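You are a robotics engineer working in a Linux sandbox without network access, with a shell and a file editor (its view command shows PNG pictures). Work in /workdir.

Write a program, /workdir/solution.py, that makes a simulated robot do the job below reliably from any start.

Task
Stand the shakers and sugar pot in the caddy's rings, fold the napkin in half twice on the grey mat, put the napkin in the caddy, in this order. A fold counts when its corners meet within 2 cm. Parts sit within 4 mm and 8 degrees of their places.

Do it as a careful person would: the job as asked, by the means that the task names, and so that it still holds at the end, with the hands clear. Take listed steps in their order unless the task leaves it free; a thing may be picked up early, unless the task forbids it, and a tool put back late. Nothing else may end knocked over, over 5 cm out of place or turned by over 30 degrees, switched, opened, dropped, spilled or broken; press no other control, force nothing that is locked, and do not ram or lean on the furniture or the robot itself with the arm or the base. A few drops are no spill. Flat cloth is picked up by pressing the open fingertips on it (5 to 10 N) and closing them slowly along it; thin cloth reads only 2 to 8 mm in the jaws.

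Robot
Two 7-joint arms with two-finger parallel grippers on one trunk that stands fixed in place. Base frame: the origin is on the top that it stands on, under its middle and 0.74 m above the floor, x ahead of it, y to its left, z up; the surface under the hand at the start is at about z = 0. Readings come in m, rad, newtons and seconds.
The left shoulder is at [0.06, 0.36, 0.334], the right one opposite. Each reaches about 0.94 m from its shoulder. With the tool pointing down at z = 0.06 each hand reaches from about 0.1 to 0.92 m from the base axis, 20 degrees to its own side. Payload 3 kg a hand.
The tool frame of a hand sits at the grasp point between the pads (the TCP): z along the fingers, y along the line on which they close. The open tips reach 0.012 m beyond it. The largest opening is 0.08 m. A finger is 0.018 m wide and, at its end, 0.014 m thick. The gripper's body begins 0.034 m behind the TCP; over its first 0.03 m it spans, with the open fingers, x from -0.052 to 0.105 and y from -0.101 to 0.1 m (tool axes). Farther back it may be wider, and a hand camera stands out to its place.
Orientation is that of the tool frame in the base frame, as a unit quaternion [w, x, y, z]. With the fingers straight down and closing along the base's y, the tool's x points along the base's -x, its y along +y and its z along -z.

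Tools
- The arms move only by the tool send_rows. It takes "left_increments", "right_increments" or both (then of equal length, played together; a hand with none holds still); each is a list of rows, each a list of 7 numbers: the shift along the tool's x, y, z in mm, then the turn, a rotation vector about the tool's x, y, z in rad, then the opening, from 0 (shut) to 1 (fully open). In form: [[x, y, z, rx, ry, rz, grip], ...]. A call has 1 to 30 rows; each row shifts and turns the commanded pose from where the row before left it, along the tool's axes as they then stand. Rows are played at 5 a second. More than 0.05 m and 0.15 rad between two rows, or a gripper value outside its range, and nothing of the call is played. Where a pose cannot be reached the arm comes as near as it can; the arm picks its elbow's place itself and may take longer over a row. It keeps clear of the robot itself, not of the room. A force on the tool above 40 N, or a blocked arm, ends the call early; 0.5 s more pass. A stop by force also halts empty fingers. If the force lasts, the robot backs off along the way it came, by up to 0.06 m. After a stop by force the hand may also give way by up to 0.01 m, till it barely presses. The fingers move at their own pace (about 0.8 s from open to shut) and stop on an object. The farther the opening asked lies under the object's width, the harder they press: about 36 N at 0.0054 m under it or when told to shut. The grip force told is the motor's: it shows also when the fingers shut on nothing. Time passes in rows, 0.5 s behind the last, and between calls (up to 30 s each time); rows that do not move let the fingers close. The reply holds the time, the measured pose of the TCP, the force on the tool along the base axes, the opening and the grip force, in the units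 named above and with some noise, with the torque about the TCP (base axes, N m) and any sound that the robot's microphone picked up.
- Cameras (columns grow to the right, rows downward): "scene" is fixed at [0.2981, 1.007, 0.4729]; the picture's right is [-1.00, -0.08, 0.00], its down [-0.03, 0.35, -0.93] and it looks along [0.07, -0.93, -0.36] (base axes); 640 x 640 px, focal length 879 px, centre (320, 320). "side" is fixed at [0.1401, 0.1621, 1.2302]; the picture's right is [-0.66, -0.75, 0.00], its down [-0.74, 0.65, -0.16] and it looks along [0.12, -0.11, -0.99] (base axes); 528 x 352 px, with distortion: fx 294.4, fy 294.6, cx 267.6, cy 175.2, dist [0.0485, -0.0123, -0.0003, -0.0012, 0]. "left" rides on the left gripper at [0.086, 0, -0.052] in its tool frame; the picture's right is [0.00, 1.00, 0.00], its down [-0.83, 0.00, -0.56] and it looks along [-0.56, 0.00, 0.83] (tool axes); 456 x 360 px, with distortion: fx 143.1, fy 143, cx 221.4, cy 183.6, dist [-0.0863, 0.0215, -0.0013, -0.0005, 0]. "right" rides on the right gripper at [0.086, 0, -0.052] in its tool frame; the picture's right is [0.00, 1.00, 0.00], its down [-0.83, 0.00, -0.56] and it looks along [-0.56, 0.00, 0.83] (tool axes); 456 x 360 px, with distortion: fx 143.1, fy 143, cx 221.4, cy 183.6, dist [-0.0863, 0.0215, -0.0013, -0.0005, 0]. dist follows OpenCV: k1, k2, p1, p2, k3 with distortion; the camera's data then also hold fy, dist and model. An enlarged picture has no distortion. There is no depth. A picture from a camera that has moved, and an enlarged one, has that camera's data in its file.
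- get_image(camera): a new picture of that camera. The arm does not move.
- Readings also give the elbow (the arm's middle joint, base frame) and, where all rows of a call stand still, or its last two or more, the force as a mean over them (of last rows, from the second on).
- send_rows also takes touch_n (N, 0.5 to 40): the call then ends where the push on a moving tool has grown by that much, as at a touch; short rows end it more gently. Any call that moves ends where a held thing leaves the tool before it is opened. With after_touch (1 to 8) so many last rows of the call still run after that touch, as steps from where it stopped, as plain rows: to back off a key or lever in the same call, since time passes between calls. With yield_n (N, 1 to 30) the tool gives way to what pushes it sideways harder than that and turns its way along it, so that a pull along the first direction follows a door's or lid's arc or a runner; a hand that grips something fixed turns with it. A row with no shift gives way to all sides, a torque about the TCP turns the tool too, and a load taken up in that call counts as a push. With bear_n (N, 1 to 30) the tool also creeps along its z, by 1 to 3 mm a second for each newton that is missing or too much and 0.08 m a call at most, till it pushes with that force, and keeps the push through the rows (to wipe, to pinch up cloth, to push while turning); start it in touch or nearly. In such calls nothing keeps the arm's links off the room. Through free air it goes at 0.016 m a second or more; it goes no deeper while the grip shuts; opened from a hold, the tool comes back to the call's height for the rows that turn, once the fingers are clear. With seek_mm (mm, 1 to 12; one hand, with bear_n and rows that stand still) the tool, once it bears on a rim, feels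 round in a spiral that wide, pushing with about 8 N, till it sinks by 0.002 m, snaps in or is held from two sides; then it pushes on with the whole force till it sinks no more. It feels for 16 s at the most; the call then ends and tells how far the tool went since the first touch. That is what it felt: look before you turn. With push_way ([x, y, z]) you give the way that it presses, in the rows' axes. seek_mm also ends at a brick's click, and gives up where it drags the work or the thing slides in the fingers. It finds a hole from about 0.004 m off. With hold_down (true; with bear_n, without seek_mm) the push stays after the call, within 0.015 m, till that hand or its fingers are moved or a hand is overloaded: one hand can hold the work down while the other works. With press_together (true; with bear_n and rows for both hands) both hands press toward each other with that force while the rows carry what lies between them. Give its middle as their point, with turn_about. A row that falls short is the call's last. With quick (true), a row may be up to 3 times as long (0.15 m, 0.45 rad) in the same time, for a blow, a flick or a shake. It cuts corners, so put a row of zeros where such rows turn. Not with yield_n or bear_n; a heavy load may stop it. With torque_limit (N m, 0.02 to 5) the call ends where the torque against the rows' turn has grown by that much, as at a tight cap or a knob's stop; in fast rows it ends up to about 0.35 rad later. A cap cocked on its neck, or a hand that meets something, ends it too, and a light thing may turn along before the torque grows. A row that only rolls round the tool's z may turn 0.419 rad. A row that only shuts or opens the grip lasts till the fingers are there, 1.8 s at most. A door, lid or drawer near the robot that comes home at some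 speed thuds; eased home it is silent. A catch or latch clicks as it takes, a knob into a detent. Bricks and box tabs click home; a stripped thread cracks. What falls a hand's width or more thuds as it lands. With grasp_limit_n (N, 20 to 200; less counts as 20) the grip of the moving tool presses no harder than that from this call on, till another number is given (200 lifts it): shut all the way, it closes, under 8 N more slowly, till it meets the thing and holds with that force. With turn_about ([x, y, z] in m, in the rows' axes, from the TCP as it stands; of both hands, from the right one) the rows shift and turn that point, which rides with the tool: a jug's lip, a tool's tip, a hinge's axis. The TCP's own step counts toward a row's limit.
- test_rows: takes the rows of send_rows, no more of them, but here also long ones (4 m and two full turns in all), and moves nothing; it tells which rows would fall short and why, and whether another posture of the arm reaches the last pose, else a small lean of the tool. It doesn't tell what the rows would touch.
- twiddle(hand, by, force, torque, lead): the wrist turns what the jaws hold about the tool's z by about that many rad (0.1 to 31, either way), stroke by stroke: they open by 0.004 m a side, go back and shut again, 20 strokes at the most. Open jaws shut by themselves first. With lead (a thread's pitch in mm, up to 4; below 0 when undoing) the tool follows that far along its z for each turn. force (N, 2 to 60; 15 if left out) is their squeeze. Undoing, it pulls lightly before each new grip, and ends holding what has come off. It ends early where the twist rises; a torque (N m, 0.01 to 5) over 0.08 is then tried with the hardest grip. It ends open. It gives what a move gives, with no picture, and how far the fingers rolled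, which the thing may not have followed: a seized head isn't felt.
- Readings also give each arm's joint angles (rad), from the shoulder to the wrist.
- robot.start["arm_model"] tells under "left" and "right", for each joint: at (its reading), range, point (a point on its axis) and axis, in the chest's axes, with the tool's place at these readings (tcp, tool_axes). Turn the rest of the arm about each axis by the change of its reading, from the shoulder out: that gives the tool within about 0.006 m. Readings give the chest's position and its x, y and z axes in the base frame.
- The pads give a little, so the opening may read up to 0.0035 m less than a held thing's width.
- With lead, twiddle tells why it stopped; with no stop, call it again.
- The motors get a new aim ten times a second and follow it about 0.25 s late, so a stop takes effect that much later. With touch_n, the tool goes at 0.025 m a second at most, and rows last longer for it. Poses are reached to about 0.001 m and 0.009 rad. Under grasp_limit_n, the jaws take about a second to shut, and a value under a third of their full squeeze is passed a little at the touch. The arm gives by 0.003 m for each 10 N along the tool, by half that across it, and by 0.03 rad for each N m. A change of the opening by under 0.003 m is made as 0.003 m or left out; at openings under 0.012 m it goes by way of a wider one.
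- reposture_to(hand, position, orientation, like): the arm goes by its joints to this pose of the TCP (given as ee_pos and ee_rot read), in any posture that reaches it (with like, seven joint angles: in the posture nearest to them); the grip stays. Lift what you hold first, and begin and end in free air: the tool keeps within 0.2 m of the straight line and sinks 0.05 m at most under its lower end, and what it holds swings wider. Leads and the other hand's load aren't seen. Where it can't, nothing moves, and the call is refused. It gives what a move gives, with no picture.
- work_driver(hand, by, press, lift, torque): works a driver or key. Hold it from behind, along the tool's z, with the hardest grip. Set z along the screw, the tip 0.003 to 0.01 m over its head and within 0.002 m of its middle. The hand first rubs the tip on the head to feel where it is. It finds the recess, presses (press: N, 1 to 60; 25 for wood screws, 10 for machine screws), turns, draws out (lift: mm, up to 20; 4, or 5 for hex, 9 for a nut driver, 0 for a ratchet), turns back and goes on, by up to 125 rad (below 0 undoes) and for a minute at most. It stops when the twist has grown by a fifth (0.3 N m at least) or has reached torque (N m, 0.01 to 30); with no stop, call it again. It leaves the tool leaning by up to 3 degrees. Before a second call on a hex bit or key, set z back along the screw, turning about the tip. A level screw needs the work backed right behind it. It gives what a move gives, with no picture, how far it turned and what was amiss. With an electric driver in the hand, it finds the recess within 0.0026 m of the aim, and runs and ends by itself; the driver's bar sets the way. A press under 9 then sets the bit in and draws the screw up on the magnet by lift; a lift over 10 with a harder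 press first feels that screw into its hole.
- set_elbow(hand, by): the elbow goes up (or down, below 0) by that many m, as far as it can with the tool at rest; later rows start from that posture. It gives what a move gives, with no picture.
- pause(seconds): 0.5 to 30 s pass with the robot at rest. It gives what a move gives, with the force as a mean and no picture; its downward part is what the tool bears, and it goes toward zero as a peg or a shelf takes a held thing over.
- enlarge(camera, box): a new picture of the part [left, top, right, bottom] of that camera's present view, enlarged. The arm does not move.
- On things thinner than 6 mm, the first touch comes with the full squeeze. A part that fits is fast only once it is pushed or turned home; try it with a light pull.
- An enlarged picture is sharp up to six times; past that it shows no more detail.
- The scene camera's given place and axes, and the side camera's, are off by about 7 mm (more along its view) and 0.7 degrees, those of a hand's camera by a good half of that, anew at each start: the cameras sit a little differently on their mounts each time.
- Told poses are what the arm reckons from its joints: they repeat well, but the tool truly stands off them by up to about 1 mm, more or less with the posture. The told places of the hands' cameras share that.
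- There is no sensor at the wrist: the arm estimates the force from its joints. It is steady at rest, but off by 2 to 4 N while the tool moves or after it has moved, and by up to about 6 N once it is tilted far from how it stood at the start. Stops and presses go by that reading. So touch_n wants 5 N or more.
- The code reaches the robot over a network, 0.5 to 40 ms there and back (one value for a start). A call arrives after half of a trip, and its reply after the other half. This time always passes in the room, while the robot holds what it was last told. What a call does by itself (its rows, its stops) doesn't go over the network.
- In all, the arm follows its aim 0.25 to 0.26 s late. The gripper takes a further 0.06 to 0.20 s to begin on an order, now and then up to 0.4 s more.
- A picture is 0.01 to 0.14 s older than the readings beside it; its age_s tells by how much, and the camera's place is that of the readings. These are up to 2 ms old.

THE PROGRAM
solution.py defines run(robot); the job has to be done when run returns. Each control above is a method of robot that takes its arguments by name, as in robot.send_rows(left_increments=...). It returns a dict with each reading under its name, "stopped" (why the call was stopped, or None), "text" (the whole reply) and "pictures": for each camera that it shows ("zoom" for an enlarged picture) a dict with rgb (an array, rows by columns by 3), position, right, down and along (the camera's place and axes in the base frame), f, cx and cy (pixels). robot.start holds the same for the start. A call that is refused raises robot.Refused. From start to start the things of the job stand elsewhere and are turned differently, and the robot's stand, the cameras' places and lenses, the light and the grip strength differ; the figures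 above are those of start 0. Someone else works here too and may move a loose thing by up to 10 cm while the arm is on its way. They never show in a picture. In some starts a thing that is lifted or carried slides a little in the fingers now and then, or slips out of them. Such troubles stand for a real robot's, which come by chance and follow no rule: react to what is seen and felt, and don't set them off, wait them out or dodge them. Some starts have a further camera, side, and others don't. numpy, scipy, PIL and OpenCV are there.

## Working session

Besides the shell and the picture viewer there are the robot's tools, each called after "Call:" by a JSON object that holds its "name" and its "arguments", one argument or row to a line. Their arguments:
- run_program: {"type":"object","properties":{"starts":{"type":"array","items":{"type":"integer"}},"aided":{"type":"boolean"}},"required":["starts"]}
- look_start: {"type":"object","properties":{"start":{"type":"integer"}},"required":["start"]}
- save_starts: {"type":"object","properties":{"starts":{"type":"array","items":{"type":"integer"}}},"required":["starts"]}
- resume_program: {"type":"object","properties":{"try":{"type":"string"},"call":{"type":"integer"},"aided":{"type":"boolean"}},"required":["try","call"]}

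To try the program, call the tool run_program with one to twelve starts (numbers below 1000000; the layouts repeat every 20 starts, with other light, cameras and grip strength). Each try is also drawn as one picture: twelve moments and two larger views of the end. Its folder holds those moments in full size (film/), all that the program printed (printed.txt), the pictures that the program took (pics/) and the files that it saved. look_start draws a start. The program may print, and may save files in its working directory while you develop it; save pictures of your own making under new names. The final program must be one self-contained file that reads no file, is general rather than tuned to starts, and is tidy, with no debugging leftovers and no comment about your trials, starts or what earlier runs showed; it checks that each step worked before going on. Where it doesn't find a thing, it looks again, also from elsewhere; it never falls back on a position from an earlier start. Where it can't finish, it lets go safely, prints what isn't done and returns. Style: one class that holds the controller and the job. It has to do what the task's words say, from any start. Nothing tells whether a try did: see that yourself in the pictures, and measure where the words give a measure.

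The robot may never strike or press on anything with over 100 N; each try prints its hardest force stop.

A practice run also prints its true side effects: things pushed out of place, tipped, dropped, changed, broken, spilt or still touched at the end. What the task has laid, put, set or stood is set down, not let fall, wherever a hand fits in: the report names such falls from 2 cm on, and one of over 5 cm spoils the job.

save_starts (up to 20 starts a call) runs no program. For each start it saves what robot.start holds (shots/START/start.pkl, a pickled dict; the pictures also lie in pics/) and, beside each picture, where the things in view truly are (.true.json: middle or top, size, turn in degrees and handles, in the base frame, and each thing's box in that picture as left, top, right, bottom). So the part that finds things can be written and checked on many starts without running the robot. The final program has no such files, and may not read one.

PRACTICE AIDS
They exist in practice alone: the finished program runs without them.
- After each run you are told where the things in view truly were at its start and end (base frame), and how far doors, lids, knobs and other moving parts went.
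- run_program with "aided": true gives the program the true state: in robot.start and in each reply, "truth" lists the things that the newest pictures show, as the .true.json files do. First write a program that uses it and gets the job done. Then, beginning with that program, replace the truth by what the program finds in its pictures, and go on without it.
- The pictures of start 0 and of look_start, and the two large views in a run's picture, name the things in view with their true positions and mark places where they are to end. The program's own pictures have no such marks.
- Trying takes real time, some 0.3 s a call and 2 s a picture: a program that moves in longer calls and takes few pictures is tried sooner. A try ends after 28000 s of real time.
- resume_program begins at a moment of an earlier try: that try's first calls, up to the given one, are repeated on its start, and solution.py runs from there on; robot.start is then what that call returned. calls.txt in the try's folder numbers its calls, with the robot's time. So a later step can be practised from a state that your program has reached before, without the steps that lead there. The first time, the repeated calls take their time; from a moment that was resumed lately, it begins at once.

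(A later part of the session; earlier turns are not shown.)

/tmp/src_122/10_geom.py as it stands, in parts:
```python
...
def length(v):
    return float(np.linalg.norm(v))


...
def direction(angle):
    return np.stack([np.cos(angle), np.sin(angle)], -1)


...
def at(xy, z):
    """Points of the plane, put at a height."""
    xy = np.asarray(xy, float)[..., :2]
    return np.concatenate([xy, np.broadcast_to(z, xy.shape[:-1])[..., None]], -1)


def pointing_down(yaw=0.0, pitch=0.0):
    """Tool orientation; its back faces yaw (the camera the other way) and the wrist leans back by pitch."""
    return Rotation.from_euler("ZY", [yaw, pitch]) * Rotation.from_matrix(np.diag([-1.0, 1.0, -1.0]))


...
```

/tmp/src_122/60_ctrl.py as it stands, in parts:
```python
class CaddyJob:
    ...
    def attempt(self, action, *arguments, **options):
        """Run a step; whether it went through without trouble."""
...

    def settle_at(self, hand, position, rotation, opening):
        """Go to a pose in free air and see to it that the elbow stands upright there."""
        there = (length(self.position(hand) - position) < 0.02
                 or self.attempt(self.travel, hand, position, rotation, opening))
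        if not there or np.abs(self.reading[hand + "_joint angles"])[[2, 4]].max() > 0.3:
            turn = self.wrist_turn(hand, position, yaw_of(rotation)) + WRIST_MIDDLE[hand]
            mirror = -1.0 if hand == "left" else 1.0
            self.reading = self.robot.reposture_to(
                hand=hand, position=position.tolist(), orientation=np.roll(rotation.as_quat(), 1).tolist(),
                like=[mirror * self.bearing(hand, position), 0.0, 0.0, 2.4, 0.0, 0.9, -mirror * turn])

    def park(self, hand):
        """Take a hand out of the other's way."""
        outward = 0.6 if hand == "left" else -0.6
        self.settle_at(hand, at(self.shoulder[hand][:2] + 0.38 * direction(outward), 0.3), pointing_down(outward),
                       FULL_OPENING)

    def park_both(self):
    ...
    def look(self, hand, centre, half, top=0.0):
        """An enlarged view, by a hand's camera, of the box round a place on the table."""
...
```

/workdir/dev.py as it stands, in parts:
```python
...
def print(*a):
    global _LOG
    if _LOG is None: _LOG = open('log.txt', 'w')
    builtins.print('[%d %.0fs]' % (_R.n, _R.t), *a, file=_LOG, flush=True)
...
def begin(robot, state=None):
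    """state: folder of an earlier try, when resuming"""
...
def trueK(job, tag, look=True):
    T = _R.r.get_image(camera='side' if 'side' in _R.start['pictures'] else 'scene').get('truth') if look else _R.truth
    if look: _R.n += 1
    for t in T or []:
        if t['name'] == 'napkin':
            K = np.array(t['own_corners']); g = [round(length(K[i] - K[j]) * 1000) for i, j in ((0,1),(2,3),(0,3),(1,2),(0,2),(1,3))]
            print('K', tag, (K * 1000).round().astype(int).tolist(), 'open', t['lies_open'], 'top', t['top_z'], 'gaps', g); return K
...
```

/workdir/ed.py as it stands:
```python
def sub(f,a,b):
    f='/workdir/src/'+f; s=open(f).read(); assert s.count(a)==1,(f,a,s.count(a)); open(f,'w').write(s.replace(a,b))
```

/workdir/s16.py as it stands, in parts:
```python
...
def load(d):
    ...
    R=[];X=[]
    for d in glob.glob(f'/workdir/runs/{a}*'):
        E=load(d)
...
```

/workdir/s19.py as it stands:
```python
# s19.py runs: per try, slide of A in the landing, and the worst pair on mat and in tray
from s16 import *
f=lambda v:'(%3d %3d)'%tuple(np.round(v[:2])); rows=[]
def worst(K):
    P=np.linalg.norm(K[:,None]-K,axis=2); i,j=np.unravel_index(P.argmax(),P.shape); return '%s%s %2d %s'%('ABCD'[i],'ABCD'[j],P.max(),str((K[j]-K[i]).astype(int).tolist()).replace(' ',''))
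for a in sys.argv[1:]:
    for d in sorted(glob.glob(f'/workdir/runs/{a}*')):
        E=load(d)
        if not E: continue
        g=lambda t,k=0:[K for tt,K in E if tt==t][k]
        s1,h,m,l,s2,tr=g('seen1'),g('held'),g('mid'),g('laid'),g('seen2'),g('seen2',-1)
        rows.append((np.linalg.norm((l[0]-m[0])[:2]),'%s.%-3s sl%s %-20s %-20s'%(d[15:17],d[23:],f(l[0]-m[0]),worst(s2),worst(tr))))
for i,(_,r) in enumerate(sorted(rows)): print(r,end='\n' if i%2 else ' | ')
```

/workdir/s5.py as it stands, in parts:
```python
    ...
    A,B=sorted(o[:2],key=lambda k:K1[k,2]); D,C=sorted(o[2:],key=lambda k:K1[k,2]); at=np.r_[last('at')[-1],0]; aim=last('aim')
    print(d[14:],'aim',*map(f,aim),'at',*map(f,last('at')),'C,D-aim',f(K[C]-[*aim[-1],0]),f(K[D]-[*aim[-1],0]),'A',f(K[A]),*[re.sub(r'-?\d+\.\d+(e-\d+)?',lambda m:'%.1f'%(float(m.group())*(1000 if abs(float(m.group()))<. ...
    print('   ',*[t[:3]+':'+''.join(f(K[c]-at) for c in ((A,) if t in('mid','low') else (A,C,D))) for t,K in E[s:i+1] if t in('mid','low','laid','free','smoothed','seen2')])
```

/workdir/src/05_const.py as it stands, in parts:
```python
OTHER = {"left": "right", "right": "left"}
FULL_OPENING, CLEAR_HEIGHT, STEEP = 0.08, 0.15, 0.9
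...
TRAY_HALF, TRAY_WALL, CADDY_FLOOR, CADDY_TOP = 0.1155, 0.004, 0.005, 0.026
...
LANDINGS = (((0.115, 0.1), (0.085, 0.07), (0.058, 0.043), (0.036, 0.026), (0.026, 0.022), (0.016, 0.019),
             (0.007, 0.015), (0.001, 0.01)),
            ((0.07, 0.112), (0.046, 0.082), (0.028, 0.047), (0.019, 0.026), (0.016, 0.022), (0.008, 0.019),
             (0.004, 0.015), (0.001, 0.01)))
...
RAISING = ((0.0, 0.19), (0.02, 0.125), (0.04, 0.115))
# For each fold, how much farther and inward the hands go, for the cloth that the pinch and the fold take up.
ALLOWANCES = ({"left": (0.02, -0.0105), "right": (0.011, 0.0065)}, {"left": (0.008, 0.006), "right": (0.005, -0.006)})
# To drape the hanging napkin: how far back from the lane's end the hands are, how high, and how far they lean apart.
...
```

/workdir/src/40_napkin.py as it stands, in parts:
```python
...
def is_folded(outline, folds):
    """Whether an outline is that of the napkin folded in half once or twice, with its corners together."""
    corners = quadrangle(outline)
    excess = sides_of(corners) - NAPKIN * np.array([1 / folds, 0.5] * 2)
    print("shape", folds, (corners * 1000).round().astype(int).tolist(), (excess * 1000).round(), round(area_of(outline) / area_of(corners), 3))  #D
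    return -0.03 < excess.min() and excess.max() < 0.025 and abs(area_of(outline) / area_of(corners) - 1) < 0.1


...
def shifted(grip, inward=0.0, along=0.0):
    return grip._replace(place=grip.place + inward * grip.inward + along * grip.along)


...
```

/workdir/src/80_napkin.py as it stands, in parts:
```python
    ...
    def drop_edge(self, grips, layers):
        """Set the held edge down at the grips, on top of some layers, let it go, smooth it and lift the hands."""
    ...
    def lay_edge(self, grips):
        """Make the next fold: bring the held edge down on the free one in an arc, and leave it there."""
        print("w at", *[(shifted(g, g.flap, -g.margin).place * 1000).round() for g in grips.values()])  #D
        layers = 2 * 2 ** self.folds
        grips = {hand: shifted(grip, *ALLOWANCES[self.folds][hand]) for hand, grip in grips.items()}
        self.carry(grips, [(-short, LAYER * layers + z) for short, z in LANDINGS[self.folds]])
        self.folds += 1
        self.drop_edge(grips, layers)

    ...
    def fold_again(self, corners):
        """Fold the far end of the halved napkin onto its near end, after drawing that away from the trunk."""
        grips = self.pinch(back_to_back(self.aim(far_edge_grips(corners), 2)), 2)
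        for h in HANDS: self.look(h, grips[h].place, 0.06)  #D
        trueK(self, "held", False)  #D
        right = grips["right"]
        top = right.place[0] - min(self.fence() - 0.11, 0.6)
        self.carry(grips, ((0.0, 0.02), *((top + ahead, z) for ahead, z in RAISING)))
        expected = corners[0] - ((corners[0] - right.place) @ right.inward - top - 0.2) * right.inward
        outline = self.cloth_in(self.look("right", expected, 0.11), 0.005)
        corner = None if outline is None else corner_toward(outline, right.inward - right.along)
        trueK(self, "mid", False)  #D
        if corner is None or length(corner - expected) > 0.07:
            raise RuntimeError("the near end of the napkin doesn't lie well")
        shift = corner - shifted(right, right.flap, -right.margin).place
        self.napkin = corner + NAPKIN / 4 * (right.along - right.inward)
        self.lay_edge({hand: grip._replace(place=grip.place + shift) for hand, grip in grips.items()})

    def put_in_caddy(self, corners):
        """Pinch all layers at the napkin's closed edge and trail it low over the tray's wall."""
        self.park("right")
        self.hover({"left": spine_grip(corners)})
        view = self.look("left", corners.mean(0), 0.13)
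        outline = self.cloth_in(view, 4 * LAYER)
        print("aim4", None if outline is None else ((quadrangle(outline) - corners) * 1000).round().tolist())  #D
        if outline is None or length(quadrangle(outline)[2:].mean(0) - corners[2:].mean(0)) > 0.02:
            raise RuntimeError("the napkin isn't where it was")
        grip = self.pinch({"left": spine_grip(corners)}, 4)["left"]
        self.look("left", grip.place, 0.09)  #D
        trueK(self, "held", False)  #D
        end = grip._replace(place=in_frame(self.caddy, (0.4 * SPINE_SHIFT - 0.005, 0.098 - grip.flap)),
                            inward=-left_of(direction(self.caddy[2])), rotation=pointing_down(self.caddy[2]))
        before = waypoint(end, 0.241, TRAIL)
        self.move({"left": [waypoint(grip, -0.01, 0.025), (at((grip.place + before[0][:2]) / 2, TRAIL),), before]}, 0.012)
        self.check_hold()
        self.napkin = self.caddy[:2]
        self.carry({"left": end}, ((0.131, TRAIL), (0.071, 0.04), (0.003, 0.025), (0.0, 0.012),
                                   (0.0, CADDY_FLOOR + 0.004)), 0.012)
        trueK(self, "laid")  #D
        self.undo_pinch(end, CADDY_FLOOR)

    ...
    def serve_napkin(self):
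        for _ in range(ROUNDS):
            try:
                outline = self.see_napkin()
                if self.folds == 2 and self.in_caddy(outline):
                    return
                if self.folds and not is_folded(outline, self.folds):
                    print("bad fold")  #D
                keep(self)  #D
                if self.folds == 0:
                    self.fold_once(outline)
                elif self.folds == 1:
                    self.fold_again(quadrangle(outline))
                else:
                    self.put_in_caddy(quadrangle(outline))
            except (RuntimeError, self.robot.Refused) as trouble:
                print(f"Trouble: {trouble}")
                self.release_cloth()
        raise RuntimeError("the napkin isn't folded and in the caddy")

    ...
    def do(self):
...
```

```bash
cd /workdir; python3 - <<'EOF'
from ed import sub
sub('60_ctrl.py','''    def settle_at(self, hand, position, rotation, opening):
        """Go to a pose in free air and see to it that the elbow stands upright there."""
        there = (length(self.position(hand) - position) < 0.02
                 or self.attempt(self.travel, hand, position, rotation, opening))''','''    def rest(self, hand):
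        """Take a hand to its own side and see to it that the elbow stands upright there."""
        outward = 0.6 if hand == "left" else -0.6
        position, rotation = at(self.shoulder[hand][:2] + 0.38 * direction(outward), 0.3), pointing_down(outward)
        there = (length(self.position(hand) - position) < 0.02
                 or self.attempt(self.travel, hand, position, rotation, FULL_OPENING))''')
sub('60_ctrl.py','''        """Take a hand out of the other's way."""
        outward = 0.6 if hand == "left" else -0.6
        self.settle_at(hand, at(self.shoulder[hand][:2] + 0.38 * direction(outward), 0.3), pointing_down(outward),
                       FULL_OPENING)
''','''        """Take a hand out of the other's way; if the other bars it, that one goes first."""
        if not self.attempt(self.rest, hand):
            self.rest(OTHER[hand])
            self.rest(hand)
''')
sub('80_napkin.py','''                if self.folds and not is_folded(outline, self.folds):
                    print("bad fold")  #D
''','''                if self.folds: is_folded(outline, self.folds)  #D
''')
sub('80_napkin.py','for short, z in LANDINGS[self.folds]])','for short, z in LANDINGS[self.folds]], PACES[self.folds])')
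sub('80_napkin.py','for ahead, z in RAISING)))','for ahead, z in RAISING)), 0.01)')
sub('80_napkin.py','''        self.folds += 1
        self.drop_edge(grips, layers)''','''        if self.folds: self.look("right", shifted(grips["right"], 0.03, -0.02).place, 0.07)  #D
        self.folds += 1
        self.drop_edge(grips, layers)''')
sub('80_napkin.py','before]}, 0.012)','before]}, 0.007)')
sub('80_napkin.py','(0.0, CADDY_FLOOR + 0.004)), 0.012)','(0.0, CADDY_FLOOR + 0.004)), 0.007)')
sub('05_const.py','{"left": (0.008, 0.006), "right": (0.005, -0.006)})','{"left": (0.011, 0.006), "right": (0.008, -0.006)})\nPACES = (0.015, 0.006)')
EOF
grep -n settle_at src/*.py; cat > e.py <<'EOF'
@guarded
def run(robot):
    job = begin(robot); job.do(); trueK(job, "end")
EOF
sh mk.sh
```

```text
(no output)
```

Call:
{"name": "run_program", "arguments": {
  "starts": [40,41,42,43,44,45,46,47,48,49,50,53],
  "aided": true
}}

```text
start 40: the program ran to its end; ended at 355 s after 185 calls; force stops 0; side effects: none; picture: runs/135_start40/film.png
truly, at the start (base frame, m): shaker middle [0.137, 0.21, 0.037], turned 102.0 degrees; shaker middle [0.464, 0.287, 0.037], turned 108.0 degrees; sugar pot middle [0.249, 0.316, 0.037], turned 91.0 degrees; napkin middle [0.276, 0.108, 0.014], its own corners [[0.219, 0.187, 0.001], [0.19, 0.031, 0.001], [0.351, 0.022, 0.001], [0.353, 0.205, 0.001]], 30% lying open; grey mat top [0.4, -0.285, 0.0], turned 90.0 degrees; caddy top [0.575, 0.125, 0.005], turned 90.0 degrees; caddy middle [0.544, 0.125, 0.013], turned 90.0 degrees
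truly, at the end (base frame, m): shaker middle [0.428, 0.203, 0.042], turned 73.0 degrees; shaker middle [0.428, 0.047, 0.042], turned 63.0 degrees; sugar pot middle [0.427, 0.124, 0.042], turned 108.0 degrees; napkin middle [0.563, 0.128, 0.01], its own corners [[0.491, 0.037, 0.006], [0.501, 0.039, 0.006], [0.492, 0.04, 0.014], [0.49, 0.038, 0.006]], 25% lying open; grey mat top [0.4, -0.285, 0.0], turned 90.0 degrees; caddy top [0.575, 0.125, 0.005], turned 90.0 degrees; pink t-shirt middle [0.287, -0.716, 0.033], its own corners (two of the hem, then the upper outer ends) [[0.271, -0.763, 0.001], [0.274, -0.698, 0.001], [0.27, -0.63, 0.001], [0.326, -0.78, 0.001]], the middle of its top edge [0.284, -0.672, 0.04], 18% lying open; folded purple t-shirt middle [0.541, -0.694, 0.052], turned -90.0 degrees; folded purple t-shirt middle [0.547, -0.7, 0.031], turned -89.0 degrees; folded purple t-shirt middle [0.55, -0.695, 0.01], turned -91.0 degrees

start 41: the program ran to its end; ended at 473 s after 230 calls; force stops 0; side effects: none; picture: runs/135_start41/film.png
truly, at the start (base frame, m): shaker middle [0.232, 0.28, 0.037], turned 112.0 degrees; shaker middle [0.421, 0.312, 0.037], turned 122.0 degrees; sugar pot middle [0.34, 0.346, 0.037], turned 117.0 degrees; napkin middle [0.276, 0.108, 0.014], its own corners [[0.219, 0.187, 0.001], [0.19, 0.031, 0.001], [0.351, 0.022, 0.001], [0.353, 0.205, 0.001]], 30% lying open; grey mat top [0.4, -0.285, 0.0], turned 90.0 degrees; caddy top [0.575, 0.125, 0.005], turned 90.0 degrees; caddy middle [0.544, 0.125, 0.013], turned 90.0 degrees
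truly, at the end (base frame, m): shaker middle [0.427, 0.203, 0.042], turned -58.0 degrees; shaker middle [0.427, 0.048, 0.042], turned 77.0 degrees; sugar pot middle [0.427, 0.126, 0.042], turned 102.0 degrees; napkin middle [0.554, 0.127, 0.01], its own corners [[0.471, 0.042, 0.007], [0.489, 0.039, 0.006], [0.47, 0.053, 0.013], [0.469, 0.051, 0.012]], 25% lying open; grey mat top [0.4, -0.285, 0.0], turned 90.0 degrees; caddy top [0.575, 0.125, 0.005], turned 90.0 degrees; pink t-shirt middle [0.287, -0.716, 0.033], its own corners (two of the hem, then the upper outer ends) [[0.271, -0.763, 0.001], [0.274, -0.698, 0.001], [0.27, -0.63, 0.001], [0.326, -0.78, 0.001]], the middle of its top edge [0.284, -0.672, 0.04], 18% lying open; folded purple t-shirt middle [0.541, -0.694, 0.052], turned -90.0 degrees; folded purple t-shirt middle [0.547, -0.7, 0.031], turned -89.0 degrees; folded purple t-shirt middle [0.55, -0.695, 0.01], turned -91.0 degrees

start 42: the program ran to its end; ended at 324 s after 161 calls; force stops 0; side effects: none; picture: runs/135_start42/film.png
truly, at the start (base frame, m): shaker middle [0.093, 0.122, 0.037], turned 121.0 degrees; shaker middle [0.362, 0.236, 0.037], turned 91.0 degrees; sugar pot middle [0.284, 0.255, 0.037], turned 125.0 degrees; napkin middle [0.276, 0.108, 0.014], its own corners [[0.219, 0.187, 0.001], [0.19, 0.031, 0.001], [0.351, 0.022, 0.001], [0.353, 0.205, 0.001]], 30% lying open; grey mat top [0.4, -0.285, 0.0], turned 90.0 degrees; caddy top [0.575, 0.125, 0.005], turned 90.0 degrees; caddy middle [0.544, 0.125, 0.013], turned 90.0 degrees
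truly, at the end (base frame, m): shaker middle [0.428, 0.202, 0.042], turned -60.0 degrees; shaker middle [0.427, 0.047, 0.042], turned 61.0 degrees; sugar pot middle [0.428, 0.125, 0.042], turned 66.0 degrees; napkin middle [0.56, 0.122, 0.01], its own corners [[0.481, 0.039, 0.006], [0.493, 0.041, 0.006], [0.494, 0.026, 0.018], [0.484, 0.03, 0.006]], 27% lying open; grey mat top [0.4, -0.285, 0.0], turned 90.0 degrees; caddy top [0.575, 0.125, 0.005], turned 90.0 degrees; pink t-shirt middle [0.287, -0.716, 0.033], its own corners (two of the hem, then the upper outer ends) [[0.271, -0.763, 0.001], [0.274, -0.698, 0.001], [0.27, -0.63, 0.001], [0.326, -0.78, 0.001]], the middle of its top edge [0.284, -0.672, 0.04], 18% lying open; folded purple t-shirt middle [0.541, -0.694, 0.052], turned -90.0 degrees; folded purple t-shirt middle [0.547, -0.7, 0.031], turned -89.0 degrees; folded purple t-shirt middle [0.55, -0.695, 0.01], turned -91.0 degrees

start 43: the program ran to its end; ended at 29 s after 17 calls; force stops 0; side effects: none; picture: runs/135_start43/film.png
truly, at the start (base frame, m): shaker middle [0.132, 0.166, 0.037], turned 78.0 degrees; shaker middle [0.346, 0.255, 0.037], turned 122.0 degrees; sugar pot middle [0.369, 0.358, 0.037], turned 122.0 degrees; napkin middle [0.276, 0.108, 0.014], its own corners [[0.219, 0.187, 0.001], [0.19, 0.031, 0.001], [0.351, 0.022, 0.001], [0.353, 0.205, 0.001]], 30% lying open; grey mat top [0.4, -0.285, 0.0], turned 90.0 degrees; caddy top [0.575, 0.125, 0.005], turned 90.0 degrees; caddy middle [0.544, 0.125, 0.013], turned 90.0 degrees
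truly, at the end (base frame, m): shaker middle [0.132, 0.166, 0.037], turned 78.0 degrees; shaker middle [0.346, 0.255, 0.037], turned 122.0 degrees; sugar pot middle [0.369, 0.358, 0.037], turned 122.0 degrees; napkin middle [0.276, 0.108, 0.014], its own corners [[0.219, 0.187, 0.001], [0.19, 0.031, 0.001], [0.351, 0.022, 0.001], [0.353, 0.205, 0.001]], 30% lying open; grey mat top [0.4, -0.285, 0.0], turned 90.0 degrees; caddy top [0.575, 0.125, 0.005], turned 90.0 degrees; pink t-shirt middle [0.287, -0.716, 0.033], its own corners (two of the hem, then the upper outer ends) [[0.271, -0.763, 0.001], [0.274, -0.698, 0.001], [0.27, -0.63, 0.001], [0.326, -0.78, 0.001]], the middle of its top edge [0.284, -0.672, 0.04], 18% lying open; folded purple t-shirt middle [0.541, -0.694, 0.052], turned -90.0 degrees; folded purple t-shirt middle [0.547, -0.7, 0.031], turned -89.0 degrees; folded purple t-shirt middle [0.55, -0.695, 0.01], turned -91.0 degrees

start 44: the program ran to its end; ended at 309 s after 158 calls; force stops 0; side effects: none; picture: runs/135_start44/film.png
truly, at the start (base frame, m): shaker middle [0.144, 0.21, 0.037], turned 123.0 degrees; shaker middle [0.272, 0.238, 0.037], turned 83.0 degrees; sugar pot middle [0.324, 0.335, 0.037], turned 128.0 degrees; napkin middle [0.276, 0.108, 0.014], its own corners [[0.219, 0.187, 0.001], [0.19, 0.031, 0.001], [0.351, 0.022, 0.001], [0.353, 0.205, 0.001]], 30% lying open; grey mat top [0.4, -0.285, 0.0], turned 90.0 degrees; caddy top [0.575, 0.125, 0.005], turned 90.0 degrees; caddy middle [0.544, 0.125, 0.013], turned 90.0 degrees
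truly, at the end (base frame, m): shaker middle [0.428, 0.202, 0.042], turned 93.0 degrees; shaker middle [0.428, 0.047, 0.042], turned 68.0 degrees; sugar pot middle [0.427, 0.125, 0.042], turned 142.0 degrees; napkin middle [0.564, 0.125, 0.012], its own corners [[0.489, 0.036, 0.007], [0.498, 0.04, 0.006], [0.5, 0.039, 0.017], [0.491, 0.035, 0.011]], 24% lying open; grey mat top [0.4, -0.285, 0.0], turned 90.0 degrees; caddy top [0.575, 0.125, 0.005], turned 90.0 degrees; pink t-shirt middle [0.287, -0.716, 0.033], its own corners (two of the hem, then the upper outer ends) [[0.271, -0.763, 0.001], [0.274, -0.698, 0.001], [0.27, -0.63, 0.001], [0.326, -0.78, 0.001]], the middle of its top edge [0.284, -0.672, 0.04], 18% lying open; folded purple t-shirt middle [0.541, -0.694, 0.052], turned -90.0 degrees; folded purple t-shirt middle [0.547, -0.7, 0.031], turned -89.0 degrees; folded purple t-shirt middle [0.55, -0.696, 0.01], turned -91.0 degrees

start 45: the program ran to its end; ended at 377 s after 187 calls; force stops 0; side effects: none; picture: runs/135_start45/film.png
truly, at the start (base frame, m): shaker middle [0.239, 0.242, 0.037], turned 112.0 degrees; shaker middle [0.349, 0.246, 0.037], turned 105.0 degrees; sugar pot middle [0.331, 0.344, 0.037], turned 70.0 degrees; napkin middle [0.276, 0.108, 0.014], its own corners [[0.219, 0.187, 0.001], [0.19, 0.031, 0.001], [0.351, 0.022, 0.001], [0.353, 0.205, 0.001]], 30% lying open; grey mat top [0.4, -0.285, 0.0], turned 90.0 degrees; caddy top [0.575, 0.125, 0.005], turned 90.0 degrees; caddy middle [0.544, 0.125, 0.013], turned 90.0 degrees
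truly, at the end (base frame, m): shaker middle [0.428, 0.202, 0.042], turned 67.0 degrees; shaker middle [0.427, 0.046, 0.042], turned 103.0 degrees; sugar pot middle [0.427, 0.125, 0.042], turned 69.0 degrees; napkin middle [0.562, 0.123, 0.011], its own corners [[0.488, 0.034, 0.006], [0.497, 0.038, 0.006], [0.494, 0.035, 0.019], [0.487, 0.033, 0.006]], 23% lying open; grey mat top [0.4, -0.285, 0.0], turned 90.0 degrees; caddy top [0.575, 0.125, 0.005], turned 90.0 degrees; pink t-shirt middle [0.287, -0.716, 0.033], its own corners (two of the hem, then the upper outer ends) [[0.271, -0.763, 0.001], [0.274, -0.698, 0.001], [0.27, -0.63, 0.001], [0.326, -0.78, 0.001]], the middle of its top edge [0.284, -0.672, 0.04], 18% lying open; folded purple t-shirt middle [0.541, -0.694, 0.052], turned -90.0 degrees; folded purple t-shirt middle [0.547, -0.7, 0.031], turned -89.0 degrees; folded purple t-shirt middle [0.55, -0.695, 0.01], turned -91.0 degrees

start 46: the program ran to its end; ended at 347 s after 175 calls; force stops 0; side effects: none; picture: runs/135_start46/film.png
truly, at the start (base frame, m): shaker middle [0.125, 0.162, 0.037], turned 93.0 degrees; shaker middle [0.314, 0.233, 0.037], turned 103.0 degrees; sugar pot middle [0.402, 0.348, 0.037], turned 111.0 degrees; napkin middle [0.276, 0.108, 0.014], its own corners [[0.219, 0.187, 0.001], [0.19, 0.031, 0.001], [0.351, 0.022, 0.001], [0.353, 0.205, 0.001]], 30% lying open; grey mat top [0.4, -0.285, 0.0], turned 90.0 degrees; caddy top [0.575, 0.125, 0.005], turned 90.0 degrees; caddy middle [0.544, 0.125, 0.013], turned 90.0 degrees
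truly, at the end (base frame, m): shaker middle [0.429, 0.203, 0.042], turned 63.0 degrees; shaker middle [0.428, 0.048, 0.042], turned 89.0 degrees; sugar pot middle [0.428, 0.125, 0.042], turned 53.0 degrees; napkin middle [0.559, 0.126, 0.01], its own corners [[0.485, 0.036, 0.006], [0.497, 0.038, 0.006], [0.499, 0.035, 0.02], [0.493, 0.028, 0.006]], 25% lying open; grey mat top [0.4, -0.285, 0.0], turned 90.0 degrees; caddy top [0.575, 0.125, 0.005], turned 90.0 degrees; pink t-shirt middle [0.287, -0.716, 0.033], its own corners (two of the hem, then the upper outer ends) [[0.271, -0.763, 0.001], [0.274, -0.698, 0.001], [0.27, -0.63, 0.001], [0.326, -0.78, 0.001]], the middle of its top edge [0.284, -0.672, 0.04], 18% lying open; folded purple t-shirt middle [0.541, -0.694, 0.052], turned -90.0 degrees; folded purple t-shirt middle [0.547, -0.7, 0.031], turned -89.0 degrees; folded purple t-shirt middle [0.55, -0.695, 0.01], turned -91.0 degrees

start 47: the program ran to its end; ended at 406 s after 209 calls; force stops 0; side effects: none; picture: runs/135_start47/film.png
truly, at the start (base frame, m): shaker middle [0.125, 0.198, 0.037], turned 65.0 degrees; shaker middle [0.417, 0.291, 0.037], turned 123.0 degrees; sugar pot middle [0.284, 0.267, 0.037], turned 100.0 degrees; napkin middle [0.276, 0.108, 0.014], its own corners [[0.219, 0.187, 0.001], [0.19, 0.031, 0.001], [0.351, 0.022, 0.001], [0.353, 0.205, 0.001]], 30% lying open; grey mat top [0.4, -0.285, 0.0], turned 90.0 degrees; caddy top [0.575, 0.125, 0.005], turned 90.0 degrees; caddy middle [0.544, 0.125, 0.013], turned 90.0 degrees
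truly, at the end (base frame, m): shaker middle [0.426, 0.202, 0.042], turned 20.0 degrees; shaker middle [0.428, 0.048, 0.042], turned 108.0 degrees; sugar pot middle [0.428, 0.123, 0.042], turned 25.0 degrees; napkin middle [0.562, 0.124, 0.012], its own corners [[0.494, 0.038, 0.006], [0.491, 0.058, 0.006], [0.476, 0.032, 0.006], [0.492, 0.047, 0.008]], 25% lying open; grey mat top [0.4, -0.285, 0.0], turned 90.0 degrees; caddy top [0.575, 0.125, 0.005], turned 90.0 degrees; pink t-shirt middle [0.287, -0.716, 0.033], its own corners (two of the hem, then the upper outer ends) [[0.271, -0.763, 0.001], [0.274, -0.698, 0.001], [0.27, -0.63, 0.001], [0.326, -0.78, 0.001]], the middle of its top edge [0.284, -0.672, 0.04], 18% lying open; folded purple t-shirt middle [0.541, -0.694, 0.052], turned -90.0 degrees; folded purple t-shirt middle [0.547, -0.7, 0.031], turned -89.0 degrees; folded purple t-shirt middle [0.55, -0.695, 0.01], turned -91.0 degrees

start 48: the program ran to its end; ended at 326 s after 168 calls; force stops 0; side effects: none; picture: runs/135_start48/film.png
truly, at the start (base frame, m): shaker middle [0.129, 0.158, 0.037], turned 82.0 degrees; shaker middle [0.293, 0.255, 0.037], turned 126.0 degrees; sugar pot middle [0.411, 0.356, 0.037], turned 107.0 degrees; napkin middle [0.276, 0.108, 0.014], its own corners [[0.219, 0.187, 0.001], [0.19, 0.031, 0.001], [0.351, 0.022, 0.001], [0.353, 0.205, 0.001]], 30% lying open; grey mat top [0.4, -0.285, 0.0], turned 90.0 degrees; caddy top [0.575, 0.125, 0.005], turned 90.0 degrees; caddy middle [0.544, 0.125, 0.013], turned 90.0 degrees
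truly, at the end (base frame, m): shaker middle [0.428, 0.203, 0.042], turned 52.0 degrees; shaker middle [0.428, 0.048, 0.042], turned 156.0 degrees; sugar pot middle [0.427, 0.126, 0.042], turned 68.0 degrees; napkin middle [0.561, 0.125, 0.011], its own corners [[0.486, 0.042, 0.006], [0.503, 0.03, 0.006], [0.488, 0.042, 0.016], [0.48, 0.038, 0.006]], 26% lying open; grey mat top [0.4, -0.285, 0.0], turned 90.0 degrees; caddy top [0.575, 0.125, 0.005], turned 90.0 degrees; pink t-shirt middle [0.287, -0.716, 0.033], its own corners (two of the hem, then the upper outer ends) [[0.271, -0.763, 0.001], [0.274, -0.698, 0.001], [0.27, -0.63, 0.001], [0.326, -0.78, 0.001]], the middle of its top edge [0.284, -0.672, 0.04], 18% lying open; folded purple t-shirt middle [0.541, -0.694, 0.052], turned -90.0 degrees; folded purple t-shirt middle [0.547, -0.7, 0.031], turned -89.0 degrees; folded purple t-shirt middle [0.55, -0.695, 0.01], turned -91.0 degrees

start 49: the program ran to its end; ended at 316 s after 163 calls; force stops 0; side effects: none; picture: runs/135_start49/film.png
truly, at the start (base frame, m): shaker middle [0.17, 0.244, 0.037], turned 77.0 degrees; shaker middle [0.234, 0.257, 0.037], turned 87.0 degrees; sugar pot middle [0.266, 0.326, 0.037], turned 115.0 degrees; napkin middle [0.276, 0.108, 0.014], its own corners [[0.219, 0.187, 0.001], [0.19, 0.031, 0.001], [0.351, 0.022, 0.001], [0.353, 0.205, 0.001]], 30% lying open; grey mat top [0.4, -0.285, 0.0], turned 90.0 degrees; caddy top [0.575, 0.125, 0.005], turned 90.0 degrees; caddy middle [0.544, 0.125, 0.013], turned 90.0 degrees
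truly, at the end (base frame, m): shaker middle [0.428, 0.202, 0.042], turned 47.0 degrees; shaker middle [0.429, 0.046, 0.042], turned 131.0 degrees; sugar pot middle [0.429, 0.124, 0.042], turned 161.0 degrees; napkin middle [0.577, 0.124, 0.013], its own corners [[0.495, 0.033, 0.006], [0.516, 0.014, 0.009], [0.602, 0.207, 0.018], [0.509, 0.019, 0.008]], 25% lying open; grey mat top [0.4, -0.285, 0.0], turned 90.0 degrees; caddy top [0.575, 0.125, 0.005], turned 90.0 degrees; pink t-shirt middle [0.287, -0.716, 0.033], its own corners (two of the hem, then the upper outer ends) [[0.271, -0.763, 0.001], [0.274, -0.698, 0.001], [0.27, -0.63, 0.001], [0.326, -0.78, 0.001]], the middle of its top edge [0.284, -0.672, 0.04], 18% lying open; folded purple t-shirt middle [0.541, -0.694, 0.052], turned -90.0 degrees; folded purple t-shirt middle [0.547, -0.7, 0.031], turned -89.0 degrees; folded purple t-shirt middle [0.55, -0.695, 0.01], turned -91.0 degrees

start 50: the program ran to its end; ended at 309 s after 158 calls; force stops 0; side effects: none; picture: runs/135_start50/film.png
truly, at the start (base frame, m): shaker middle [0.123, 0.161, 0.037], turned 78.0 degrees; shaker middle [0.362, 0.247, 0.037], turned 99.0 degrees; sugar pot middle [0.377, 0.341, 0.037], turned 104.0 degrees; napkin middle [0.276, 0.108, 0.014], its own corners [[0.219, 0.187, 0.001], [0.19, 0.031, 0.001], [0.351, 0.022, 0.001], [0.353, 0.205, 0.001]], 30% lying open; grey mat top [0.4, -0.285, 0.0], turned 90.0 degrees; caddy top [0.575, 0.125, 0.005], turned 90.0 degrees; caddy middle [0.544, 0.125, 0.013], turned 90.0 degrees
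truly, at the end (base frame, m): shaker middle [0.427, 0.203, 0.042], turned 49.0 degrees; shaker middle [0.428, 0.048, 0.042], turned 40.0 degrees; sugar pot middle [0.427, 0.125, 0.042], turned 103.0 degrees; napkin middle [0.563, 0.127, 0.011], its own corners [[0.492, 0.036, 0.006], [0.502, 0.038, 0.006], [0.496, 0.037, 0.012], [0.501, 0.04, 0.008]], 24% lying open; grey mat top [0.4, -0.285, 0.0], turned 90.0 degrees; caddy top [0.575, 0.125, 0.005], turned 90.0 degrees; pink t-shirt middle [0.287, -0.716, 0.033], its own corners (two of the hem, then the upper outer ends) [[0.271, -0.763, 0.001], [0.274, -0.698, 0.001], [0.27, -0.63, 0.001], [0.326, -0.78, 0.001]], the middle of its top edge [0.284, -0.672, 0.04], 18% lying open; folded purple t-shirt middle [0.541, -0.694, 0.052], turned -90.0 degrees; folded purple t-shirt middle [0.547, -0.7, 0.031], turned -89.0 degrees; folded purple t-shirt middle [0.55, -0.695, 0.01], turned -91.0 degrees

start 53: the program ran to its end; ended at 346 s after 178 calls; force stops 0; side effects: none; picture: runs/135_start53/film.png
truly, at the start (base frame, m): shaker middle [0.132, 0.218, 0.037], turned 95.0 degrees; shaker middle [0.311, 0.205, 0.037], turned 75.0 degrees; sugar pot middle [0.24, 0.234, 0.037], turned 127.0 degrees; napkin middle [0.226, 0.058, 0.014], its own corners [[0.169, 0.137, 0.001], [0.14, -0.019, 0.001], [0.301, -0.028, 0.001], [0.303, 0.155, 0.001]], 30% lying open; caddy top [0.525, 0.075, 0.005], turned 90.0 degrees; caddy middle [0.494, 0.075, 0.013], turned 90.0 degrees
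truly, at the end (base frame, m): shaker middle [0.377, 0.153, 0.042], turned 20.0 degrees; shaker middle [0.377, -0.002, 0.042], turned 59.0 degrees; sugar pot middle [0.377, 0.074, 0.042], turned 24.0 degrees; napkin middle [0.511, 0.072, 0.01], its own corners [[0.439, -0.015, 0.006], [0.454, -0.024, 0.006], [0.442, -0.017, 0.016], [0.439, -0.014, 0.007]], 26% lying open; grey mat top [0.35, -0.335, 0.0], turned 90.0 degrees; caddy top [0.525, 0.075, 0.005], turned 90.0 degrees; folded purple t-shirt middle [0.491, -0.744, 0.052], turned -90.0 degrees; folded purple t-shirt middle [0.497, -0.75, 0.031], turned -89.0 degrees; pink t-shirt middle [0.237, -0.766, 0.033], its own corners (two of the hem, then the upper outer ends) [[0.221, -0.813, 0.001], [0.224, -0.748, 0.001], [0.22, -0.68, 0.001], [0.276, -0.83, 0.001]], the middle of its top edge [0.234, -0.722, 0.04], 18% lying open; folded purple t-shirt middle [0.5, -0.745, 0.01], turned -91.0 degrees
```

```bash
cd /workdir; python3 s12.py 135; python3 s19.py 135; python3 s16.py 135; tail -12 runs/135_start43/log.txt | cut -c1-200; grep -h Trouble runs/135_*/log.txt | cut -c1-150
```

```text
40 n3 F1 12,10 |(-8 -6 0)(-11 -5 1)(-4 -4 13) 14 w34 |(-10 -2 0)(-11 -1 0)(-9 1 8) 12 T2  stopped in row 5 (right hand): the held thing left the tool
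41 n3 F1 13,13 |(-9 -6 0)(-7 -2 9)(-3 -5 9) 11 w32 |(-18 3 1)(-20 12 6)(-19 14 7) 24 T3  stopped in row 4 (right hand): the held thing left the tool
42 n3 F1 11,16 |(-10 -3 0)(-8 -11 1)(2 -13 13) 20 w35 |(-12 -2 0)(-9 -11 0)(1 -15 12) 21
43 n0
44 n3 F1 12,13 |(-9 -8 1)(-4 -10 7)(6 -8 14) 19 w39 |(-9 -4 1)(-7 -5 5)(2 -1 11) 15
45 n3 F1 12,14 |(-8 -8 0)(-7 -13 1)(3 -11 15) 18 w42 |(-9 -4 0)(-10 -5 0)(-3 -3 13) 14 T2  stopped in row 5 (right hand): the held thing left the tool
46 n3 F1 15,16 |(-10 -8 0)(-3 -17 0)(6 -14 15) 22 w30 |(-12 -2 0)(-4 -10 0)(2 -3 14) 19 T1  the sugar pot wasn't caught
47 n4 F1 9,13 |(-1 10 0)(-16 -14 0)(-8 2 2) 28 w27 |(-3 20 0)(-18 -6 0)(-2 9 2) 30
48 n3 F1 14,14 |(-7 -5 0)(-13 -7 1)(-4 -9 4) 14 w31 |(-17 12 0)(-23 8 0)(-15 12 10) 24
49 n3 F1 15,15 |(-9 -14 0)(4 -22 0)(112 160 4) 211 w38 |(-21 19 -3)(-7 5 -1)(86 193 9) 211
50 n3 F1 14,12 |(-9 -10 0)(0 -7 1)(-5 -10 5) 13 w50 |(-10 -2 0)(-1 2 2)(-6 -1 6) 10
53 n3 F1 11,16 |(-11 -3 0)(-10 -2 1)(-5 -3 10) 11 w28 |(-15 9 0)(-15 10 1)(-12 7 10) 18 T1  the sugar pot wasn't caught
35.46  sl(  0   0) BD 22 [16,-6,15]     BD 19 [14,-1,14]     | 35.47  sl(  0  -1) BC 28 [-15,-24,0]    BC 30 [-15,-26,0]   
35.40  sl( -1   1) AD 14 [-4,-4,13]     AD 12 [-9,1,8]       | 35.49  sl( -1  -1) BD 211 [121,174,4]   AD 211 [86,193,9]   
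35.45  sl( -2   0) AD 18 [3,-11,15]     CD 14 [7,2,13]       | 35.53  sl(  0  -3) BD 11 [6,0,10]       AC 18 [-15,10,1]    
35.41  sl( -3   1) AC 11 [-7,-2,9]      AD 24 [-19,14,7]     | 35.44  sl(  3   1) BD 19 [15,0,13]      BD 15 [11,3,10]     
35.50  sl( -4  -2) AB 13 [-9,-10,0]     AB 10 [-10,-2,0]     | 35.48  sl( -5   4) AC 14 [-13,-7,1]     AC 24 [-23,8,0]     
35.42  sl(-11   5) BD 20 [12,-10,13]    BD 21 [13,-13,12]    | 135 11 pass F1 | mat 3d xy ring centre | tray [11  7  9  8 10  6  7  7 10] median [15. 19. 15. 17. 12. 20. 18. 17. 13.]
  mean [[-8, -5, 0, -8, -9, 2, -1, -8, 10], [-12, 3, 0, -12, -1, 1, -6, 2, 9]] 
  std  [[3, 5, 0, 5, 5, 3, 5, 5, 5], [4, 8, 0, 7, 8, 2, 7, 8, 3]]
[3 4s]    pic right look_from_above look
[5 6s]    pic right look_from_above look
[7 8s]    pic right look_from_above look
[9 12s]    pic right look_from_above look
[13 21s]    pic left look_from_above look
[15 24s]    pic left look_from_above look
[15 24s] Not done: the mat's edges weren't seen clearly
[17 29s] K end [[219, 187, 1], [190, 31, 1], [351, 22, 1], [353, 205, 1]] open 0.3 top 0.043 gaps [159, 183, 135, 161, 211, 238]
[57 88s] Trouble: the sugar pot isn't where it was
[70 115s] Trouble: stopped in row 5 (right hand): the held thing left the tool; the commanded pose is now the measured one
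[46 86s] Trouble: stopped in row 8 (right hand): the held thing left the tool; the commanded pose is now the measured one
[60 114s] Trouble: stopped in row 8 (right hand): the held thing left the tool; the commanded pose is now the measured one
[109 202s] Trouble: stopped in row 4 (right hand): the held thing left the tool; the commanded pose is now the measured one
[30 56s] Trouble: stopped in row 5 (right hand): the held thing left the tool; the commanded pose is now the measured one
[44 86s] Trouble: stopped in row 5 (right hand): the held thing left the tool; the commanded pose is now the measured one
[58 96s] Trouble: the sugar pot wasn't caught
[59 104s] Trouble: the sugar pot wasn't caught
```

```bash
cd /workdir; cat > s20.py <<'EOF'
# s20.py runs: transfer: pinch width, press, change of B,C,D-A
from s16 import *
f=lambda v:'(%3d %3d)'%tuple(np.round(v[:2])); rows=[]
for a in sys.argv[1:]:
    for d in sorted(glob.glob(f'/workdir/runs/{a}*')):
        E=load(d); L=open(d+'/log.txt').read()
        if not E or sum(t=='seen2' for t,_ in E)<2: continue
        S=[K for t,K in E if t=='seen2']; s2,tr=S[0],S[-1]
        if np.ptp(s2,axis=0).max()>50: continue
        w=float(re.findall(r'w pinch \[([\d.]+)\]',L)[-1]); p=[float(x) for x in re.findall(r'-?\d+\.\d+',re.findall(r'press (\[.*)',L)[-1].replace('float64',''))]
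        D=(tr-tr[0])-(s2-s2[0]); a4=re.findall(r'aim4 (.*)',L)[-1]
        rows.append((D[1,1],'%s.%-3s w%3d z%.1f F%4.1f %s %s %s'%(d[15:17],d[23:],w*1e4,p[0]*1e3,p[1],f(D[1]),f(D[2]),f(D[3]))))
for i,(_,r) in enumerate(sorted(rows)): print(r,end='\n' if i%2 else ' | ')
EOF
python3 s20.py 131 132 133 135
```

```text
33.26  w 23 z14.7 F 8.9 ( -2  -7) ( -2  -4) (-10   0) | 33.28  w 28 z15.1 F10.5 (  0   0) (  6   0) ( -1  -1)
35.42  w 35 z14.3 F10.2 ( -2   1) ( -1   0) ( -1  -2) | 33.25  w 28 z15.2 F11.5 ( -2   2) ( -1   3) ( -3  -2)
32.30  w 34 z14.8 F13.2 ( -4   3) (  1   2) ( -1   4) | 33.23  w 35 z14.1 F 7.4 ( -1   3) ( -2   2) ( -3   2)
31.20  w 33 z14.6 F 7.6 ( -4   4) ( -4   6) ( -5  13) | 31.21  w 36 z14.5 F10.0 ( -3   4) ( -3  -1) (-14   4)
31.26  w 37 z14.4 F 9.2 ( -3   4) ( -2   5) ( -3  10) | 31.29  w 46 z14.0 F 9.5 ( -2   4) (-13   7) ( -7   8)
33.21  w 30 z14.3 F 9.3 ( -1   4) (  1   2) (  1  -2) | 33.22  w 47 z15.0 F10.2 ( -1   4) ( -2  11) (  6  14)
33.24  w 25 z14.7 F 9.3 (  1   4) (  0  12) ( 12  25) | 33.30  w 31 z14.4 F 7.9 ( -2   4) (  1  -5) ( -2 -15)
35.40  w 34 z14.3 F 8.6 ( -2   4) (  0   4) ( -5   5) | 35.44  w 39 z14.5 F 8.0 (  0   4) ( -3   5) ( -4   7)
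35.45  w 42 z14.6 F10.0 ( -1   4) ( -3   8) ( -6   8) | 31.23  w 39 z14.2 F 7.0 ( -3   5) ( -2   5) ( -5   6)
31.25  w 28 z15.4 F13.7 ( -2   5) ( -3   5) ( -5   6) | 31.27  w 32 z14.5 F 9.3 ( -3   6) ( -4   6) ( -6   8)
32.21  w 31 z14.2 F 9.6 ( -2   6) (-10  18) (-13  21) | 32.27  w 32 z14.4 F 9.1 ( -3   6) ( -3   7) ( -7   9)
33.31  w 31 z14.0 F 8.6 ( -3   6) ( -4  -1) ( -2   9) | 35.46  w 30 z13.9 F 6.8 ( -2   6) ( -1   7) ( -4  11)
32.25  w 41 z14.8 F10.4 ( -3   7) ( -2   6) ( -1  11) | 33.27  w 32 z14.7 F 9.4 ( -2   7) (  1   6) ( -3   5)
32.24  w 31 z14.2 F 9.7 ( -4   8) ( -4  11) ( -7  12) | 32.31  w 34 z13.8 F 7.4 ( -4   8) ( -3  11) ( -1  10)
33.20  w 33 z14.3 F10.3 ( -4   8) ( -4  11) ( -8  14) | 35.50  w 50 z14.1 F 9.2 ( -1   8) ( -1   9) ( -1   9)
35.41  w 32 z14.3 F10.7 ( -9   9) (-13  14) (-16  19) | 31.22  w 62 z15.0 F10.0 ( -3  10) ( -5  11) ( -7  11)
31.30  w 53 z14.4 F 7.4 ( -3  10) ( -6  17) ( -7  19) | 32.23  w 43 z14.4 F 9.0 ( -4  10) ( -4   9) ( -4  10)
35.47  w 27 z14.2 F 9.7 ( -2  10) ( -2   8) (  6   7) | 31.28  w 25 z15.1 F 9.3 ( -3  12) ( -5  13) (-10  21)
31.31  w 34 z13.8 F 8.4 ( -7  12) ( -7  15) ( -9  17) | 32.20  w 36 z14.6 F 8.9 ( -3  12) ( -2  21) (-14  27)
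35.53  w 28 z14.2 F 6.4 ( -4  12) ( -5  12) ( -7  10) | 32.26  w 25 z14.4 F 9.6 ( -5  13) ( -1  11) ( -9  12)
31.24  w 99 z14.3 F 9.3 ( -7  14) ( -8  14) (-11  12) | 32.29  w 47 z16.5 F14.7 ( -8  14) ( -9  21) ( -9  21)
32.22  w 28 z15.5 F11.1 ( -4  15) ( -7  14) (-14  27) | 32.28  w 35 z15.2 F11.2 ( -7  17) ( -7  16) (-12  14)
33.29  w 21 z15.0 F10.3 ( -6  17) ( -9  15) (-10  19) | 35.48  w 31 z14.6 F 8.4 (-10  17) (-10  15) (-11  21)
```

```bash
cd /workdir; cat sn.py; grep -n "pic\|K " runs/135_start48/log.txt | tail -14 | cut -c1-150; grep -n "def fit_mounts" -A42 src/20_pics.py; grep -n "def find_mat" -A22 src/20_pics.py
```

```text
from lib import *
import re
# sn.py cols size pattern runs : raw pictures whose log line matches
cols,size=int(sys.argv[1]),int(sys.argv[2]); ims=[]
for run in sorted(sum([glob.glob('/workdir/runs/'+a) for a in sys.argv[4:]],[]),key=lambda d:(d[:17],int(d.split('start')[1]))):
    for l in open(run+'/log.txt'):
        if '   pic ' in l and re.search(sys.argv[3],l):
            n=int(re.match(r'\[(\d+)',l).group(1)); im=pickle.load(open(run+'/p%03d.pkl'%n,'rb'))['rgb']
            im=cv2.resize(np.uint8(im),None,fx=size/im.shape[1],fy=size/im.shape[1],interpolation=cv2.INTER_AREA); cv2.putText(im,run.split('start')[1]+':%d'%n,(3,14),0,.5,(255,0,0)); ims.append(im)
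save(ims,cols)
105:[131 234s] K held [[254, -289, 10], [265, -287, 1], [555, -275, 12], [555, -270, 42]] open 0.45 top 0.042 gaps [14, 30, 303, 290, 301, 293]
106:[133 241s]    pic right fold_again look
107:[133 241s] K mid [[410, -276, 10], [418, -274, 1], [567, -272, 115], [559, -270, 144]] open 0.29 top 0.144 gaps [12, 30, 200, 188, 189, 201]
109:[136 248s]    pic right lay_edge look
110:[138 249s] K laid [[405, -274, 6], [413, -270, 1], [454, -277, 10], [447, -273, 39]] open 0.26 top 0.039 gaps [10, 30, 53, 43, 49, 51]
111:[148 278s]    pic right look_from_above look
112:[148 278s] K seen2 [[410, -275, 1], [417, -270, 1], [413, -279, 5], [404, -277, 2]] open 0.28 top 0.019 gaps [9, 10, 6, 11, 6, 15]
116:[153 288s]    pic left put_in_caddy look
121:[156 294s]    pic left put_in_caddy look
122:[156 294s] K held [[411, -285, 1], [419, -281, 1], [418, -290, 5], [406, -288, 2]] open 0.24 top 0.048 gaps [9, 13, 6, 10, 9, 15]
123:[160 307s] K laid [[486, 43, 6], [503, 30, 6], [490, 42, 16], [481, 39, 6]] open 0.24 top 0.045 gaps [21, 14, 6, 20, 11, 24]
124:[166 321s]    pic right look_from_above look
125:[166 321s] K seen2 [[486, 42, 6], [503, 30, 6], [488, 42, 16], [480, 38, 6]] open 0.26 top 0.039 gaps [21, 13, 7, 22, 10, 24]
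127:[168 326s] K end [[486, 42, 6], [503, 30, 6], [488, 42, 16], [480, 38, 6]] open 0.26 top 0.039 gaps [21, 13, 7, 22, 10, 24]
91:def fit_mounts(pictures, mat):
92-    """Fit the mat's box and each hand camera's mount to the mat's edges in (hand, picture) pairs."""
93-    def mount(x, hand):
94-        return x[5:11] if hand == "left" else x[11:17]
95-
96-    def sides(box):
97-        corners = rectangle(box)
98-        edges = np.roll(corners, -1, 0) - corners
99-        return corners, edges, unit(edges[:, ::-1] * [1, -1])
100-
101-    def misses(x, seen):
102-        corners, _, normals = sides(x[:5])
103-        off = [((on_plane(make_view(picture, mount(x, hand)), pixels) - corners[side]) * normals[side]).sum(1)
104-               for hand, picture, pixels, side in seen]
105-        return np.concatenate(off + [x[5:] * np.tile([0.05] * 3 + [0.03] * 3, 2)]) * 1000
106-
107-    x = np.r_[mat, np.zeros(12)]
108-    side = np.repeat(np.arange(4), 40)
109-    part = np.tile(np.linspace(0.04, 0.96, 40), 4)[:, None]
110-    for reach in (0.03, 0.01, 0.004):
111-        corners, edges, normals = sides(x[:5])
112-        seen = []
113-        for hand, picture in pictures:
114-            view = make_view(picture, mount(x, hand))
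115-            grey = cv2.GaussianBlur(view["rgb"].mean(2), (0, 0), 0.8)
116-            pixels, found = steps_across(view, grey, at(corners[side] + part * edges[side], 0.0),
117-                                         at(normals[side], 0.0), reach, 8.0)
118-            seen.append((hand, {**picture, "rgb": 0}, pixels[found], side[found]))
119-        x = least_squares(misses, x, args=(seen,), loss="soft_l1" if reach > 0.02 else "cauchy",
120-                          f_scale=reach * 120, x_scale=0.003, max_nfev=25).x
121-    share = np.sum(np.abs(misses(x, seen)[:-12]) < 1.0) / (len(side) * len(pictures))
122-    return x[:5], {hand: mount(x, hand) for hand in HANDS}, share
75:def find_mat(view):
76-    """The big patch that is bluer than the table, as a box; None if there is none."""
77-    grid = floor_grid((0.0, -0.8), (0.85, 0.3), 0.003)
78-    colour = sample(log_colour(view, 1.5), project(view, at(grid, 0.0)))
79-    blue, green = colour[..., 2] - colour[..., 0], colour[..., 1] - (colour[..., 0] + colour[..., 2]) / 2
80-    plain = (np.abs(blue) < 0.45) & (np.abs(green) < 0.16)
81-    if plain.sum() < 5000:
82-        return None
83-    level = cv2.threshold(np.uint8((blue[plain] + 0.5) * 255), 0, 255, cv2.THRESH_OTSU)[0] / 255 - 0.5
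84-    blob = largest_blob(opened(closed(plain & (blue > level), 2), 12))
85-    if blob.sum() < 5000:
86-        return None
87-    box = bounding_box(grid[blob])
88-    return box if blob.sum() * 0.003 ** 2 > 0.7 * box[3] * box[4] else None
89-
90-
91-def fit_mounts(pictures, mat):
92-    """Fit the mat's box and each hand camera's mount to the mat's edges in (hand, picture) pairs."""
93-    def mount(x, hand):
94-        return x[5:11] if hand == "left" else x[11:17]
95-
96-    def sides(box):
97-        corners = rectangle(box)
```

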